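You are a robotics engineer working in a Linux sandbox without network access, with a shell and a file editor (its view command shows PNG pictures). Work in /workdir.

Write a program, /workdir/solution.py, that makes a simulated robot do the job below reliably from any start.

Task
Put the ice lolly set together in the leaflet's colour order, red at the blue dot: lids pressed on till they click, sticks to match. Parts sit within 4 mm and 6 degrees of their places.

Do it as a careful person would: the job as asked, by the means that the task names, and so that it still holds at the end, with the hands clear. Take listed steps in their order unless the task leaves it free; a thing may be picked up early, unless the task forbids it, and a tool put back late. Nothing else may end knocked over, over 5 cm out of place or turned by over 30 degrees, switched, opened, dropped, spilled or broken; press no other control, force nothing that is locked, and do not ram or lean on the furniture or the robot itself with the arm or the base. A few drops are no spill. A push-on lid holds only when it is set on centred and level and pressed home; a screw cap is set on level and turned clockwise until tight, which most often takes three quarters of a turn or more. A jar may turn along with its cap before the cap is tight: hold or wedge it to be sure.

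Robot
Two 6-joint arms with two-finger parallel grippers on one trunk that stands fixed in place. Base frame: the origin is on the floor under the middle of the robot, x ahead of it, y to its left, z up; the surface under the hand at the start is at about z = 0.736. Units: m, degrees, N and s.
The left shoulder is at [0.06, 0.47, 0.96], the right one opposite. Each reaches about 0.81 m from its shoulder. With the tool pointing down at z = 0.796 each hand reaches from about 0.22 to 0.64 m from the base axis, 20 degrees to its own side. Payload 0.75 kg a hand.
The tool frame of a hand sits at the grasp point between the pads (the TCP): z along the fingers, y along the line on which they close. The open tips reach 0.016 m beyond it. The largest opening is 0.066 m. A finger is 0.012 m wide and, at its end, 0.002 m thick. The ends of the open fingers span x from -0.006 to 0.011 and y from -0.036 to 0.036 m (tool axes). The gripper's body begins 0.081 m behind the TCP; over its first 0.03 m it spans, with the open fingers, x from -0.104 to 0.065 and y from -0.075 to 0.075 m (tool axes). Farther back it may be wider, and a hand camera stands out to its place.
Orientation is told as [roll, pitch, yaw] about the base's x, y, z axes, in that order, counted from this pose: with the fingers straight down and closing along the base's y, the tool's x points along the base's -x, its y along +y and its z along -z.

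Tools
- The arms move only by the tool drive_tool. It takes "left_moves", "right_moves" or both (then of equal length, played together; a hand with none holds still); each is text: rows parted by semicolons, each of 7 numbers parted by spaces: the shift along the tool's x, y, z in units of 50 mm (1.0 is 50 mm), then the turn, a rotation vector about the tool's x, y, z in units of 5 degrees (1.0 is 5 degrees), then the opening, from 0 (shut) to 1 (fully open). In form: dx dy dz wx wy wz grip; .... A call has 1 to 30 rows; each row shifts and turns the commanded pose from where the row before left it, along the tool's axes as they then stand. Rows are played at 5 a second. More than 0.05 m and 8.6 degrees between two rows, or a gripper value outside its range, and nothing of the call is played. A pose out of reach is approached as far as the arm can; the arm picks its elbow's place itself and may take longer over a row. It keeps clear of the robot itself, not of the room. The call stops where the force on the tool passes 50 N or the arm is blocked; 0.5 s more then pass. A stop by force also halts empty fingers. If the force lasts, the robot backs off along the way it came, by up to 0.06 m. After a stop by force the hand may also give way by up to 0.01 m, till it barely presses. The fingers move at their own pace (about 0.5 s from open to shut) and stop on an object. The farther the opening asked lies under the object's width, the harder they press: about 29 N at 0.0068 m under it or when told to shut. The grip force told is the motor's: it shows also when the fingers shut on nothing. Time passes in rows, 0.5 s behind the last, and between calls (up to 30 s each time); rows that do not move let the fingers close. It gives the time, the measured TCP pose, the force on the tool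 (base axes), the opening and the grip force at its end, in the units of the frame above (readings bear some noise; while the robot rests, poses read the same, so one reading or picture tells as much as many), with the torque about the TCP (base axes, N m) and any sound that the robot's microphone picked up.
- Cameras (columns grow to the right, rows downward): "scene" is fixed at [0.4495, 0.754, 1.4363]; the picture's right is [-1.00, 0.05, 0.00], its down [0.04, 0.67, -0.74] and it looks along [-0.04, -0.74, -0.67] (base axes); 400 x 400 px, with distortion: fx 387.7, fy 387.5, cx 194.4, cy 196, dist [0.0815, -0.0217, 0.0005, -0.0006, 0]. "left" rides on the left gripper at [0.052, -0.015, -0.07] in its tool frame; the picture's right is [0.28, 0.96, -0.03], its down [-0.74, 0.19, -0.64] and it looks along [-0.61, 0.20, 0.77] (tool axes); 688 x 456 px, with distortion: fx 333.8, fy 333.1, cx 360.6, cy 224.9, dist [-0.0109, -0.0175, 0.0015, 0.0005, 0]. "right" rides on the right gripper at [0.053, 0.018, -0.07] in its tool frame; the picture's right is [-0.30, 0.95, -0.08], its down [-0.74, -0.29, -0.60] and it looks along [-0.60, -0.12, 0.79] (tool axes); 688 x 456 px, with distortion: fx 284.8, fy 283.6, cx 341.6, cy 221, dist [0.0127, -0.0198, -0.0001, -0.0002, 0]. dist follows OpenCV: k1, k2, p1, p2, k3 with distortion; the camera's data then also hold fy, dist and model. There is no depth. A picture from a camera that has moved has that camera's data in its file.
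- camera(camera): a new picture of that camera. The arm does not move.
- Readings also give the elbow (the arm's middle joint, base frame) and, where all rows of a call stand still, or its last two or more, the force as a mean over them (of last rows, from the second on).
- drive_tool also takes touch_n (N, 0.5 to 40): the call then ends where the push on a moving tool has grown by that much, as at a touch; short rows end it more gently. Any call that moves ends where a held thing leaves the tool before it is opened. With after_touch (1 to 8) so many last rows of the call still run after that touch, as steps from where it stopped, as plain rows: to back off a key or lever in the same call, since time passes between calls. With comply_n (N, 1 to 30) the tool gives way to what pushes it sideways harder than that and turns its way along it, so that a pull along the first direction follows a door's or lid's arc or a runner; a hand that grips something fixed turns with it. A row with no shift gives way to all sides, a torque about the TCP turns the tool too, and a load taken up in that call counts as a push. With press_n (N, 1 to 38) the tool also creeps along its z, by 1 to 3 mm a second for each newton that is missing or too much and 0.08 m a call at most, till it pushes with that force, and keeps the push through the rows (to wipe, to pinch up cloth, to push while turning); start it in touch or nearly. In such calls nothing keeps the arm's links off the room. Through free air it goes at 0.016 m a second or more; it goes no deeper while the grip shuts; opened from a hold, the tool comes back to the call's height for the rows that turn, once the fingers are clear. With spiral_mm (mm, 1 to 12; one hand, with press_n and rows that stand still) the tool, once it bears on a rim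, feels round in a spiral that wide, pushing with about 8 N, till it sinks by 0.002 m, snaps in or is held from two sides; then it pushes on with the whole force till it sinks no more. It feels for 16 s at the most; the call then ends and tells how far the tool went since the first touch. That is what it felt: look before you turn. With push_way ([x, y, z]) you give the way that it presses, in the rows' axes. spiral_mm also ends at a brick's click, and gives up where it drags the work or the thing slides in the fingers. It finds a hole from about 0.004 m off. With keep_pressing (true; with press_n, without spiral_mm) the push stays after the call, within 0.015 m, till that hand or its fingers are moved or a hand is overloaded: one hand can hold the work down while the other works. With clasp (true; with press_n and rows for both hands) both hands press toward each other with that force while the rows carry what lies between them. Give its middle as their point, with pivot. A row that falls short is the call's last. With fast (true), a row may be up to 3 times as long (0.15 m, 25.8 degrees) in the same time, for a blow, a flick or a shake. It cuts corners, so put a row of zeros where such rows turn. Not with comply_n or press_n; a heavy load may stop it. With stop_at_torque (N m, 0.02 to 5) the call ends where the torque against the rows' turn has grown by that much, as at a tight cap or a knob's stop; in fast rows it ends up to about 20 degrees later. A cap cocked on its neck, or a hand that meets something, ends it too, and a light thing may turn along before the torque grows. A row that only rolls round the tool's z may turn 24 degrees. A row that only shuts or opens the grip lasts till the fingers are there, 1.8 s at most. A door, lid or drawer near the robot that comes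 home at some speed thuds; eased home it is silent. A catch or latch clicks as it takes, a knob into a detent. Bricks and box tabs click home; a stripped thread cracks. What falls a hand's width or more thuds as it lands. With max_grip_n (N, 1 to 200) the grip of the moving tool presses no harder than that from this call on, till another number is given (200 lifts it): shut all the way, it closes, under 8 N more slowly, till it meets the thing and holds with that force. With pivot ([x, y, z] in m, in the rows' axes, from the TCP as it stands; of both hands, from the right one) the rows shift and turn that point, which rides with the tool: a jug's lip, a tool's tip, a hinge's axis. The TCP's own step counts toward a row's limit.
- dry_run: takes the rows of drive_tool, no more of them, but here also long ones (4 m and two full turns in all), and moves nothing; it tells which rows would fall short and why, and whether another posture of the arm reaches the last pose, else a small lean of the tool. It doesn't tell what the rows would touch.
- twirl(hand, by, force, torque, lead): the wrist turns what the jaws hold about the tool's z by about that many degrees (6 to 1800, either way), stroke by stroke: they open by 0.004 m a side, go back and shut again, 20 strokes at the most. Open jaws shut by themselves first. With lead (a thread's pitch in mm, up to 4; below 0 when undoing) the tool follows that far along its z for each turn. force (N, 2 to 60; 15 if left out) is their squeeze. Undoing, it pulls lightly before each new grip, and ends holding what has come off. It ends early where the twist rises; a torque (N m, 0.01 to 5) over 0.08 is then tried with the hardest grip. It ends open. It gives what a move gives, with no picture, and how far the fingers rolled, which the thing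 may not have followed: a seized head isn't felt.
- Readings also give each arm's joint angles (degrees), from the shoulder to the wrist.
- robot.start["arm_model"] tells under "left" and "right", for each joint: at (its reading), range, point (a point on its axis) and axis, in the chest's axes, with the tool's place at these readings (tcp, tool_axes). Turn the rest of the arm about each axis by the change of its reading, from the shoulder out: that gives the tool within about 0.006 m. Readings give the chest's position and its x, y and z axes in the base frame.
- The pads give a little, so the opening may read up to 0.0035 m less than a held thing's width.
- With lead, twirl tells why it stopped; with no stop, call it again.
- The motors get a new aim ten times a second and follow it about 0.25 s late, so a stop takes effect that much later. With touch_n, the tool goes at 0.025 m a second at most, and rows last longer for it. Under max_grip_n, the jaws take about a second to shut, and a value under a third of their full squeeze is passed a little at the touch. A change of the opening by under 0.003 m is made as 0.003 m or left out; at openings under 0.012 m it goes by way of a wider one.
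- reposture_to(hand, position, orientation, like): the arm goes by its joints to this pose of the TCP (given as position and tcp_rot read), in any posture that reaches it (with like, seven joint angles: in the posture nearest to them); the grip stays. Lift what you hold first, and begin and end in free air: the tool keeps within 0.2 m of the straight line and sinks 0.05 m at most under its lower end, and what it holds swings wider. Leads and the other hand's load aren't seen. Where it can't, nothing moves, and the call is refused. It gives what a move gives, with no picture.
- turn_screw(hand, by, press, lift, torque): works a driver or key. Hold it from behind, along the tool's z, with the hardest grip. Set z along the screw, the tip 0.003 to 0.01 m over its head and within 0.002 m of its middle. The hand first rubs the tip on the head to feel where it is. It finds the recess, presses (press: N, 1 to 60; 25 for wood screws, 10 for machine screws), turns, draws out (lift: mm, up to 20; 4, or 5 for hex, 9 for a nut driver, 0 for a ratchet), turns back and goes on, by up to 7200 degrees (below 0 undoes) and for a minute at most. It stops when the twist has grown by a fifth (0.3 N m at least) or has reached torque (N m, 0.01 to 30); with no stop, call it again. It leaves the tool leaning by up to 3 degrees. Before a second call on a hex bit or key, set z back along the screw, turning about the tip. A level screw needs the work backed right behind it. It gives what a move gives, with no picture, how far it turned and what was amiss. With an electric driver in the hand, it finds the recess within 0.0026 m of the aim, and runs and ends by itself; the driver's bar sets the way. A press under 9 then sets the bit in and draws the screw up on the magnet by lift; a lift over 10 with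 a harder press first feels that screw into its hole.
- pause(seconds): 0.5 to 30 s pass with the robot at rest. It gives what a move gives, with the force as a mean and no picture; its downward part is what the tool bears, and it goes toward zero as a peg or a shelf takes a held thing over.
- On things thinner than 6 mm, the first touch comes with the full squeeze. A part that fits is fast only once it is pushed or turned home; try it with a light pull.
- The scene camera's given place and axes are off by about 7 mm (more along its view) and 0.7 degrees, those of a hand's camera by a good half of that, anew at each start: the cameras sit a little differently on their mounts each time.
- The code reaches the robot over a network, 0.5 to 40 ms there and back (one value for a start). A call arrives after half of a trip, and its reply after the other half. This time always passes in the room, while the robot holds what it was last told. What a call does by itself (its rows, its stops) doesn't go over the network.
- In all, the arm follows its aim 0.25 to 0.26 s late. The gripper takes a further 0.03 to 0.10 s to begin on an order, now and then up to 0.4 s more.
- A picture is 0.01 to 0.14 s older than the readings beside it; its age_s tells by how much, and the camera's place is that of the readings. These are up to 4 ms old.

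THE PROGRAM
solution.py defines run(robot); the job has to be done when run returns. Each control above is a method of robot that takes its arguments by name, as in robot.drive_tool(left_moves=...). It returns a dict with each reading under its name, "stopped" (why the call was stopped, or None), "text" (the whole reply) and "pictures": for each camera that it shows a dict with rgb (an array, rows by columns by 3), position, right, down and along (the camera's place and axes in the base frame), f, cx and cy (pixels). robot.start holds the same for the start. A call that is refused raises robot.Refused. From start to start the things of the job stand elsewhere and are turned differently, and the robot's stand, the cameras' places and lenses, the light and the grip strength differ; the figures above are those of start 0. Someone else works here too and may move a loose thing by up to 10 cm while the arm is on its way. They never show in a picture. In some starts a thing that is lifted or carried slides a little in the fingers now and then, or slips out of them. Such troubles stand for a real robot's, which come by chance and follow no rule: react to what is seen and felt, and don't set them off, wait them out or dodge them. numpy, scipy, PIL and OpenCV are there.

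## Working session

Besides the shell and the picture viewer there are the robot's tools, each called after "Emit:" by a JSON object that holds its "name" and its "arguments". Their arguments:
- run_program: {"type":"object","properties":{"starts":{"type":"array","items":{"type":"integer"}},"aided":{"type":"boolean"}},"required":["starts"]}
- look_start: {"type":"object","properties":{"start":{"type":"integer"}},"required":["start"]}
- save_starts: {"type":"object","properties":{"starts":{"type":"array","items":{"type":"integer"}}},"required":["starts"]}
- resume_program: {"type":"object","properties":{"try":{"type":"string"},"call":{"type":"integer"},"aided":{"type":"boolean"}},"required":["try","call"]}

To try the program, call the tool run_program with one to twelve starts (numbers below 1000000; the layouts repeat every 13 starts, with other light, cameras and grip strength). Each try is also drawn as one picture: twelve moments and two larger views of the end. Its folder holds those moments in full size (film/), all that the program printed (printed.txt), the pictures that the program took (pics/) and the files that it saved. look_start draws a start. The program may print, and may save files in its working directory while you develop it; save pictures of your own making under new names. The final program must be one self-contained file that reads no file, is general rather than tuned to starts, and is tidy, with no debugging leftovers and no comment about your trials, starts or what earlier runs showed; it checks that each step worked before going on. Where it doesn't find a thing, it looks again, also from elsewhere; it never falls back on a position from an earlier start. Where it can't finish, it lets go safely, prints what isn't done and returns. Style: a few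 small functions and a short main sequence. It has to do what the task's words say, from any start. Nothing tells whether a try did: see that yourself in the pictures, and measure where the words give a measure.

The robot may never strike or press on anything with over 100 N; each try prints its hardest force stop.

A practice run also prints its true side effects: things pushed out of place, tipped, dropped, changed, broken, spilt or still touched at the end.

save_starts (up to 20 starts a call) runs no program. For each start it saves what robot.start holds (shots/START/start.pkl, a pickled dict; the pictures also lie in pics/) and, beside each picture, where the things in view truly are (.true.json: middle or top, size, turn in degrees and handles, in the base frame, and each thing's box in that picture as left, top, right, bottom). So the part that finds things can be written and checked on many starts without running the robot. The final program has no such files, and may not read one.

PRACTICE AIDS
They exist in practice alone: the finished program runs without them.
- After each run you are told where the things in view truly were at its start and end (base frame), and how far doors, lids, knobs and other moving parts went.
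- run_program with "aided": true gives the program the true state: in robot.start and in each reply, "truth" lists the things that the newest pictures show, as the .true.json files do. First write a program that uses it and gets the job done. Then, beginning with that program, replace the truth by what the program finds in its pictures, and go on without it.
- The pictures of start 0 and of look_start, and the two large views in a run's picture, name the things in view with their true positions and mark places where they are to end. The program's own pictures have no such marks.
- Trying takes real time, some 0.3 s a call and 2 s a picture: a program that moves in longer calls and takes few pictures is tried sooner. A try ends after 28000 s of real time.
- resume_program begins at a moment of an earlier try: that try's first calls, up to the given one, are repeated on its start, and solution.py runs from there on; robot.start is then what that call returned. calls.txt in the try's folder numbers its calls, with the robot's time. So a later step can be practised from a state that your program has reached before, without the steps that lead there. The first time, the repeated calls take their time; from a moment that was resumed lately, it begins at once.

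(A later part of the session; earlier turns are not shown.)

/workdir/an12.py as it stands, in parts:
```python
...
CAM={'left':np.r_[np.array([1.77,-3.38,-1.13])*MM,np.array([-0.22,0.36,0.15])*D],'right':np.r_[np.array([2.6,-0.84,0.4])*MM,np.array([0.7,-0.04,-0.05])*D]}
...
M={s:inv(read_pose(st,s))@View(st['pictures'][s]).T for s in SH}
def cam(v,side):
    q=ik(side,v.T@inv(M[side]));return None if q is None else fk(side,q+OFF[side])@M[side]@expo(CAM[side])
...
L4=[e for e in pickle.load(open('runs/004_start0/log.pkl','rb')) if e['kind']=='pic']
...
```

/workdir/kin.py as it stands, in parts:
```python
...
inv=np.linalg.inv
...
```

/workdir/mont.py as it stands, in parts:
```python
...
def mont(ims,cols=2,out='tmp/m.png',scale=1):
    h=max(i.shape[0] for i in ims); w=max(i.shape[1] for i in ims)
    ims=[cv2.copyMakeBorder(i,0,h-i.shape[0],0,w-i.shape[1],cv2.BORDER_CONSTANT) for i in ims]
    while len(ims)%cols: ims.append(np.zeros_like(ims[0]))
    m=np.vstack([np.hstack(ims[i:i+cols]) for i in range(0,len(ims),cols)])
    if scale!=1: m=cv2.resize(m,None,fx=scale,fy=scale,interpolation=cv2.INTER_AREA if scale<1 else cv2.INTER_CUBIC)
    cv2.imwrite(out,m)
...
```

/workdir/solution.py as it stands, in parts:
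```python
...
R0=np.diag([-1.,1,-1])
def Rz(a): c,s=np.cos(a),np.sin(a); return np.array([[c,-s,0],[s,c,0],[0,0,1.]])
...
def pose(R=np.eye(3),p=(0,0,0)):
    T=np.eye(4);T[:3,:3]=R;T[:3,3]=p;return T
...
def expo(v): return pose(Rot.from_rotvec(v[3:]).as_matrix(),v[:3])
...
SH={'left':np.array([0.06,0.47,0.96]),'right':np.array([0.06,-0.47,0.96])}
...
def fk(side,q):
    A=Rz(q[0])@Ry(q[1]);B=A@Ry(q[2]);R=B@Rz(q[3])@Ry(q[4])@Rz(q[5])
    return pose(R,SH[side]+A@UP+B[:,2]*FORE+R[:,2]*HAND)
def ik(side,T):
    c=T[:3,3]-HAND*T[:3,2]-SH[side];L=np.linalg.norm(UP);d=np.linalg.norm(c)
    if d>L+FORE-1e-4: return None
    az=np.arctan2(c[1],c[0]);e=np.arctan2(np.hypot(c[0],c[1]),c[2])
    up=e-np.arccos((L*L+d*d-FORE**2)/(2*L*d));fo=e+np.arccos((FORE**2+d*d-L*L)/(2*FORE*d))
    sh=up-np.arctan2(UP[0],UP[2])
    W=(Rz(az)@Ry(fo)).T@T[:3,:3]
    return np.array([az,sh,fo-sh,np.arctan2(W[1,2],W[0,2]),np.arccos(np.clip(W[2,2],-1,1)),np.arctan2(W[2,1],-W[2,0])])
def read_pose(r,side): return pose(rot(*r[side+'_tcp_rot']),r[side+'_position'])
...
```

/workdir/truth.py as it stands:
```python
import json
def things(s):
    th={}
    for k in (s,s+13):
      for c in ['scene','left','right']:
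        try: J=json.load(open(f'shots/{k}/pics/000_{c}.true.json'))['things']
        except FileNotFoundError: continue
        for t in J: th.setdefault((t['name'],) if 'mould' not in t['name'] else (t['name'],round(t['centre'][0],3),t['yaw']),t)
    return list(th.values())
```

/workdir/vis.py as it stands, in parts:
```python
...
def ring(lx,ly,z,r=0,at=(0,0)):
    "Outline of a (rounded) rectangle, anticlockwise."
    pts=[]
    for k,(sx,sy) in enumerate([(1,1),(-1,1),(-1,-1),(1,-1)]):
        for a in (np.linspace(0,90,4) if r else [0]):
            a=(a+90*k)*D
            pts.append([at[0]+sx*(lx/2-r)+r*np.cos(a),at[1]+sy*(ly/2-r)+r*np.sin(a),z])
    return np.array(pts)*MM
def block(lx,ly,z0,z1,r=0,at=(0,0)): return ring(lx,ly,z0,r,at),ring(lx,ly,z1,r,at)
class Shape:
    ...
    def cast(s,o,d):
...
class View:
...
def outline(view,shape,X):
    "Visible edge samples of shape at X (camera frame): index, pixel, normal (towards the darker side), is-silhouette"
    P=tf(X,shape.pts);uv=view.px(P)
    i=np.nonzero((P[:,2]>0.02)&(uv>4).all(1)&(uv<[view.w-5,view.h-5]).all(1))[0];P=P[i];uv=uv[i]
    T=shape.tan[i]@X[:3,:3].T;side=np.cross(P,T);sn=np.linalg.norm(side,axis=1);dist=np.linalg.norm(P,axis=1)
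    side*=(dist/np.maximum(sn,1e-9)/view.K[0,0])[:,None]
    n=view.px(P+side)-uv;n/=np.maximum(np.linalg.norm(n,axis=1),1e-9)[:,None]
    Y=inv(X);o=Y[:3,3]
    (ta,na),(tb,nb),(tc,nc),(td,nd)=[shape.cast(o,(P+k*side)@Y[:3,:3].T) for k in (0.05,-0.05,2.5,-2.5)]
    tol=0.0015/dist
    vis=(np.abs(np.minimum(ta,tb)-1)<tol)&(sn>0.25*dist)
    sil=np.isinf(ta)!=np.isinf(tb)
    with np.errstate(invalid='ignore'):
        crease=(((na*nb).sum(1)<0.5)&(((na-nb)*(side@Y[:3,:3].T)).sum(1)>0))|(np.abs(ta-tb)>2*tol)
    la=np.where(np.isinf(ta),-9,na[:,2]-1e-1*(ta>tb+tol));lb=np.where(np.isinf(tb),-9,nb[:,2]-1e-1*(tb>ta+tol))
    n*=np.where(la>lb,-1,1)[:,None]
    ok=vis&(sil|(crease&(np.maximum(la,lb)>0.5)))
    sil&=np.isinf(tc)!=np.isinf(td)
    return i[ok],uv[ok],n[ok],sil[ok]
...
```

View /workdir/tmp/m.png

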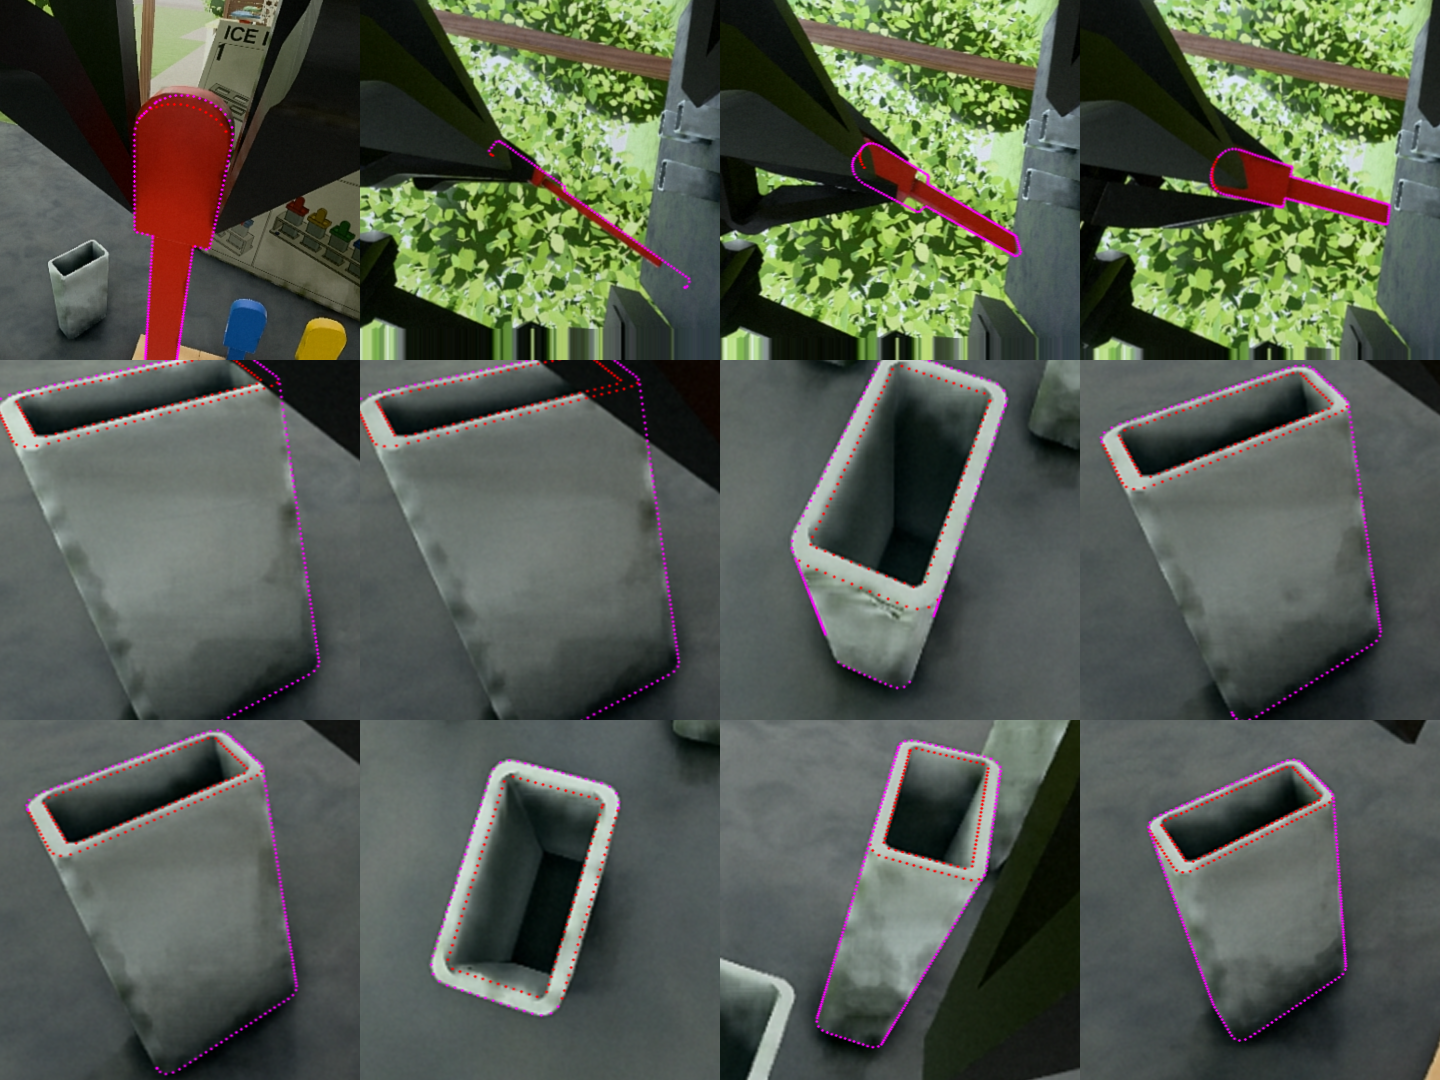

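```bash
cd /workdir
cat >> an13.py <<'EOF'
o=obs[3];view=o['view'];X=o['X'];shape=S
P=tf(X,shape.pts);T=shape.tan@X[:3,:3].T;side=np.cross(P,T);sn=np.linalg.norm(side,axis=1);dist=np.linalg.norm(P,axis=1)
side*=(dist/np.maximum(sn,1e-9)/view.K[0,0])[:,None];Y=inv(X)
(ta,na),(tb,nb)=[shape.cast(Y[:3,3],(P+k*side)@Y[:3,:3].T) for k in (0.05,-0.05)]
for e in range(32,48):
    k=np.nonzero(shape.edge==e)[0][20];print(e,ta[k].round(4),tb[k].round(4),view.px(P[k]).round(2))
EOF
python3 an13.py | tail -16
```

```text
32 0.9992 1.0152 [560.43  82.05]
33 0.9998 1.0008 [558.02  80.09]
34 0.9999 1.0002 [554.03  79.83]
35 1.0 1.0001 [549.6   81.37]
36 1.0002 0.9999 [479.27 120.04]
37 1.0005 0.9998 [476.54 122.33]
38 inf 0.9995 [475.45 125.03]
39 0.9829 0.9819 [476.26 127.41]
40 0.8636 0.8635 [489.78 143.39]
41 0.8528 0.8526 [492.05 144.71]
42 0.845 0.8449 [495.32 144.88]
43 0.8422 0.8421 [498.76 143.85]
44 0.8437 0.8438 [565.69 111.27]
45 0.8519 0.8522 [569.22 108.82]
46 0.8725 0.8738 [571.23 105.81]
47 0.9844 inf [571.13 103.05]
```

```bash
cd /workdir
sed -i 's/vis=(np.abs(np.minimum(ta,tb)-1)<tol)&(sn>0.25\*dist)/vis=((np.abs(np.minimum(ta,tb)-1)<tol)|(np.isinf(ta)!=np.isinf(tb)))\&(sn>0.25*dist)/' vis.py
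cat > an14.py <<'EOF'
from an12 import *
np.set_printoptions(suppress=True,precision=2,linewidth=200)
def jac(side,q):
    T=fk(side,q);J=[]
    for e in np.eye(6):
        U=fk(side,q+e*1e-6);J.append(np.r_[U[:3,3]-T[:3,3],Rot.from_matrix(U[:3,:3]@T[:3,:3].T).as_rotvec()]/1e-6)
    return np.array(J).T
for s in (0,4,9):
    L=pickle.load(open(f'runs/003_start{s}/log.pkl','rb'))
    for side in SH:
        k=[]
        for j in range(6):
            E=[e for e in L if e['kind']=='move' and e['side']==side and e['tag']=='stair%d'%j and ik(side,read_pose(e['r'],side)) is not None]
            if len(E)<20: k.append(np.nan);continue
            d=np.array([ik(side,e['cmd'])-ik(side,read_pose(e['r'],side)) for e in E])[:,j]
            t=np.array([jac(side,ik(side,e['cmd'])).T@np.r_[e['r'][side+'_force'],e['r'][side+'_ft_torque']] for e in E])[:,j]
            k.append(-np.polyfit(d,t,1)[0])
        print(s,side,np.array(k))
def hand(w):
    sol=[]
    for s in (1,-1):
        sec=[(11,2,16,0),(22,9,-12,0),(46,19,-52,0),(56,26,-66,0),(50,26,-82,0)]
        rings=[ring(a,b,z,at=(c,s*(w*500+b/2))) for a,b,z,c in sec]
        sol+=list(zip(rings[1:],rings))
    sol+=[block(46,104,-104,-81,at=(4,0)),block(50,56,-135,-104),block(44,42,-122,-88,at=(-83,0)),block(44,60,-215,-135),block(18,18,-88,-68,at=(57,17))]
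    return Shape(sol,[],2)
ims=[]
def over(v,T,w,zoom=None):
    im=np.clip(255*(v.rgb[:,:,::-1]/255.)**0.6,0,255).astype(np.uint8).copy();S=hand(w)
    i,uv,n,sil=outline(v,S,T)
    for p in uv[sil]: cv2.circle(im,tuple(np.round(p).astype(int)),1,(255,0,255),-1)
    return im[::-1,::-1]
for e,y in zip(L4[:3],(0,90,180)):
    v=View(e['pic']);ims.append(cv2.resize(over(v,inv(cam(v,'left'))@pose(Rz(y*D)@R0,[0.33,-0.08,0.927]),0.066)[130:430,220:520],None,fx=1.52,fy=1.52))
for e in (L4[4],L4[5],L4[19]):
    v=View(e['pic']);ims.append(over(v,inv(M[e['side']]@expo(CAM[e['side']])),e['width'])[:,100:556])
mont(ims,3)
EOF
python3 an14.py
```

```text
0 left [-13.33  46.51 132.83   2.51  40.33   4.5 ]
0 right [-2.1  16.92 79.87 11.03 34.47  1.38]
4 left [ 12.41  30.94 102.45   7.01  36.55  -1.47]
4 right [41.21 15.22 -4.75  8.11 11.96  1.3 ]
9 left [ 23.86  18.24 -60.72   8.77  57.74   0.12]
9 right [ 12.85  13.   110.33  10.83  64.85   1.8 ]
```

View /workdir/tmp/m.png

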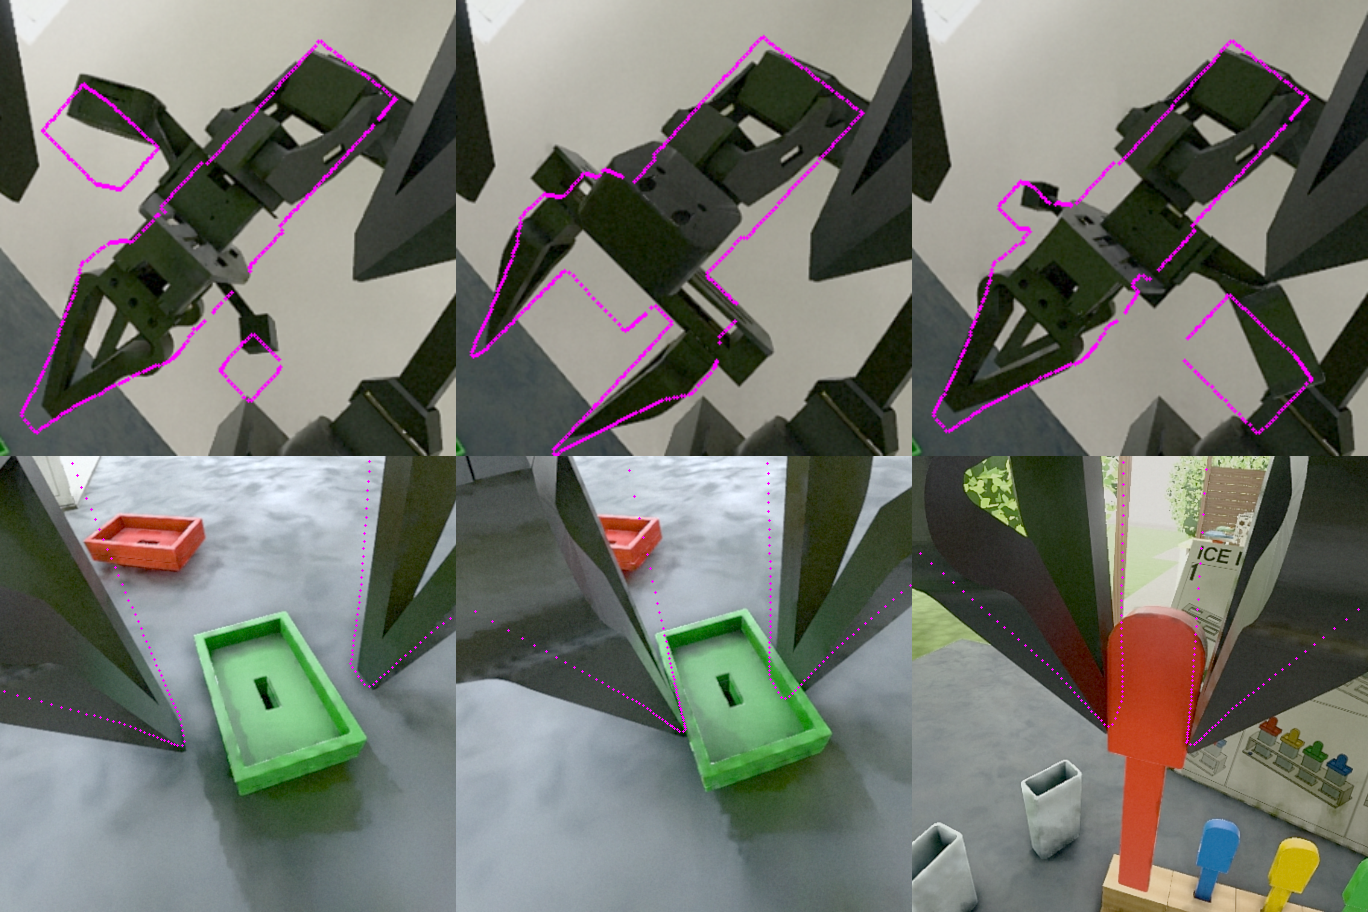

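```bash
cd /workdir && ls && cat kin.py && cat explib.py
```

```text
an1.py
an10.py
an11.py
an12.py
an13.py
an14.py
an2.py
an3.py
an4.py
an5.py
an6.py
an7.py
an8.py
an9.py
body.py
explib.py
geo.py
kin.py
mont.py
pics
runs
shots
solution.py
start0
tmp
truth.py
vis.py
import numpy as np
from scipy.spatial.transform import Rotation as Rot
D=np.pi/180
R0=np.diag([-1.,1,-1])
def Rz(a): c,s=np.cos(a),np.sin(a); return np.array([[c,-s,0],[s,c,0],[0,0,1.]])
def Ry(a): c,s=np.cos(a),np.sin(a); return np.array([[c,0,s],[0,1.,0],[-s,0,c]])
def Rx(a): c,s=np.cos(a),np.sin(a); return np.array([[1.,0,0],[0,c,-s],[0,s,c]])
def pose(R=np.eye(3),p=(0,0,0)):
    T=np.eye(4);T[:3,:3]=R;T[:3,3]=p;return T
def rot(r,p,y): return Rot.from_euler('xyz',[r,p,y],degrees=True).as_matrix()@R0
def rpy(R): return Rot.from_matrix(R@R0).as_euler('xyz',degrees=True)
inv=np.linalg.inv
def expo(v): return pose(Rot.from_rotvec(v[3:]).as_matrix(),v[:3])
def logo(T): return np.r_[T[:3,3],Rot.from_matrix(T[:3,:3]).as_rotvec()]
SH={'left':np.array([0.06,0.47,0.96]),'right':np.array([0.06,-0.47,0.96])}
UP=np.array([0.05955,0,0.3]);FORE=0.3;HAND=0.1997
def fk(side,q):
    A=Rz(q[0])@Ry(q[1]);B=A@Ry(q[2]);R=B@Rz(q[3])@Ry(q[4])@Rz(q[5])
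    return pose(R,SH[side]+A@UP+B[:,2]*FORE+R[:,2]*HAND)
def ik(side,T):
    c=T[:3,3]-HAND*T[:3,2]-SH[side];L=np.linalg.norm(UP);d=np.linalg.norm(c)
    if d>L+FORE-1e-4: return None
    az=np.arctan2(c[1],c[0]);e=np.arctan2(np.hypot(c[0],c[1]),c[2])
    up=e-np.arccos((L*L+d*d-FORE**2)/(2*L*d));fo=e+np.arccos((FORE**2+d*d-L*L)/(2*FORE*d))
    sh=up-np.arctan2(UP[0],UP[2])
    W=(Rz(az)@Ry(fo)).T@T[:3,:3]
    return np.array([az,sh,fo-sh,np.arctan2(W[1,2],W[0,2]),np.arccos(np.clip(W[2,2],-1,1)),np.arctan2(W[2,1],-W[2,0])])
def read_pose(r,side): return pose(rot(*r[side+'_tcp_rot']),r[side+'_position'])
import pickle, time
np.set_printoptions(suppress=True,precision=4,linewidth=200)
LOG=[]
LIM=np.array([[-170,-100,6,-170,8,-170],[170,66,170,170,120,170]])*D
def save(): pickle.dump(LOG,open('log.pkl','wb'))
class Arm:
    def __init__(s,robot,side):
        s.r=robot; s.side=side; s.last=robot.start; s.grip=1.0
        s.cmd=s.read(); s.q=ik(side,s.cmd)
    def read(s): return read_pose(s.last,s.side)
    def play(s,poses,tag='',**kw):
        rows=[]
        for T in poses:
            v=logo(inv(s.cmd)@T); s.cmd=T
            rows.append(list(v[:3]/0.05)+list(v[3:]/D/5)+[s.grip])
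        for k in range(0,len(rows),30):
            s.last=s.r.drive_tool(**{s.side+'_moves':';'.join(' '.join('%.5f'%v for v in r) for r in rows[k:k+30])},**kw)
            extra=[l for l in s.last['text'].split('\n') if not l.startswith(('left','right','chest','t:'))]
            if extra or s.last['stopped']: print('EXTRA',tag,s.last['stopped'],extra)
        s.q=ik(s.side,s.cmd)
        LOG.append(dict(kind='move',tag=tag,side=s.side,cmd=s.cmd,r={k:v for k,v in s.last.items() if k!='pictures'}))
    def joints(s,q,tag='',hold=0,**kw):
        n=1
        while True:
            P=[fk(s.side,s.q+(q-s.q)*k/n) for k in range(n+1)]
            v=np.array([logo(inv(a)@b) for a,b in zip(P,P[1:])])
            if np.linalg.norm(v[:,:3],axis=1).max()<0.035 and np.linalg.norm(v[:,3:],axis=1).max()<8*D: break
            n+=1
        s.play(P[1:]+P[-1:]*hold,tag,**kw)
    def line(s,T,step=0.03,tag='',hold=0,**kw):
        A=s.cmd;v=logo(inv(A)@T);n=int(max(1,np.ceil(np.linalg.norm(v[:3])/step),np.ceil(np.linalg.norm(v[3:])/(8*D))))
        s.play([A@expo(v*k/n) for k in range(1,n+1)]+[T]*hold,tag,**kw)
    def snap(s,tag='',cam=None):
        r=s.r.camera(camera=cam or s.side)
        LOG.append(dict(kind='pic',tag=tag,side=cam or s.side,cmd=s.cmd,read=s.read(),r=r,pic=r['pictures'][cam or s.side],width=s.last[s.side+'_width']))
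        return r['pictures'][cam or s.side]
def campose(pic): return pose(np.array([pic['right'],pic['down'],pic['along']]).T,pic['position'])
def settle(a,q,n=6,tag='settle'):
    for i in range(n):
        e=q-ik(a.side,a.read()); a.joints(a.q+0.8*e,tag)
def go(a,T,n=4,line=False):
    q=ik(a.side,T)-a.off
    if line: a.line(fk(a.side,q+a.q-ik(a.side,a.read())),step=0.015)
    else: a.joints(q)
    settle(a,q,n)
def grip(a,w,**kw):
    a.grip=w/0.066; a.play([a.cmd]*2,'grip',**kw); print('grip',a.last[a.side+'_width'],a.last[a.side+'_finger_force'])
def tool(p,yaw,lean=0,roll=0): return pose(Rz(yaw*D)@Ry(np.pi-lean*D)@Rz(roll*D),p)
def aim(a,target,direction,dist,rolls=range(0,360,10),px=(0,0.25)):
    "camera looks along direction at target"
    M=a.M;z=np.array(direction,float);z/=np.linalg.norm(z);best=None
    d=np.array([px[0],-px[1],1.]);d/=np.linalg.norm(d);B=Rot.align_vectors([z],[d])[0].as_matrix()
    for r in rolls:
        C=pose(Rot.from_rotvec(z*r*D).as_matrix()@B,np.array(target)-z*dist);T=C@inv(M);q=ik(a.side,T)
        if q is None or (q<LIM[0]).any() or (q>LIM[1]).any() or q[2]<35*D or q[2]>130*D or T[2,3]<0.9 or T[2,2]>0.3 or T[2,3]-.2*T[2,2]<0.9: continue
        c=abs(q[3])+abs(q[4]-70*D)+0.3*abs(q[5])
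        if best is None or c<best[0]: best=c,q
    return None if best is None else best[1]
```

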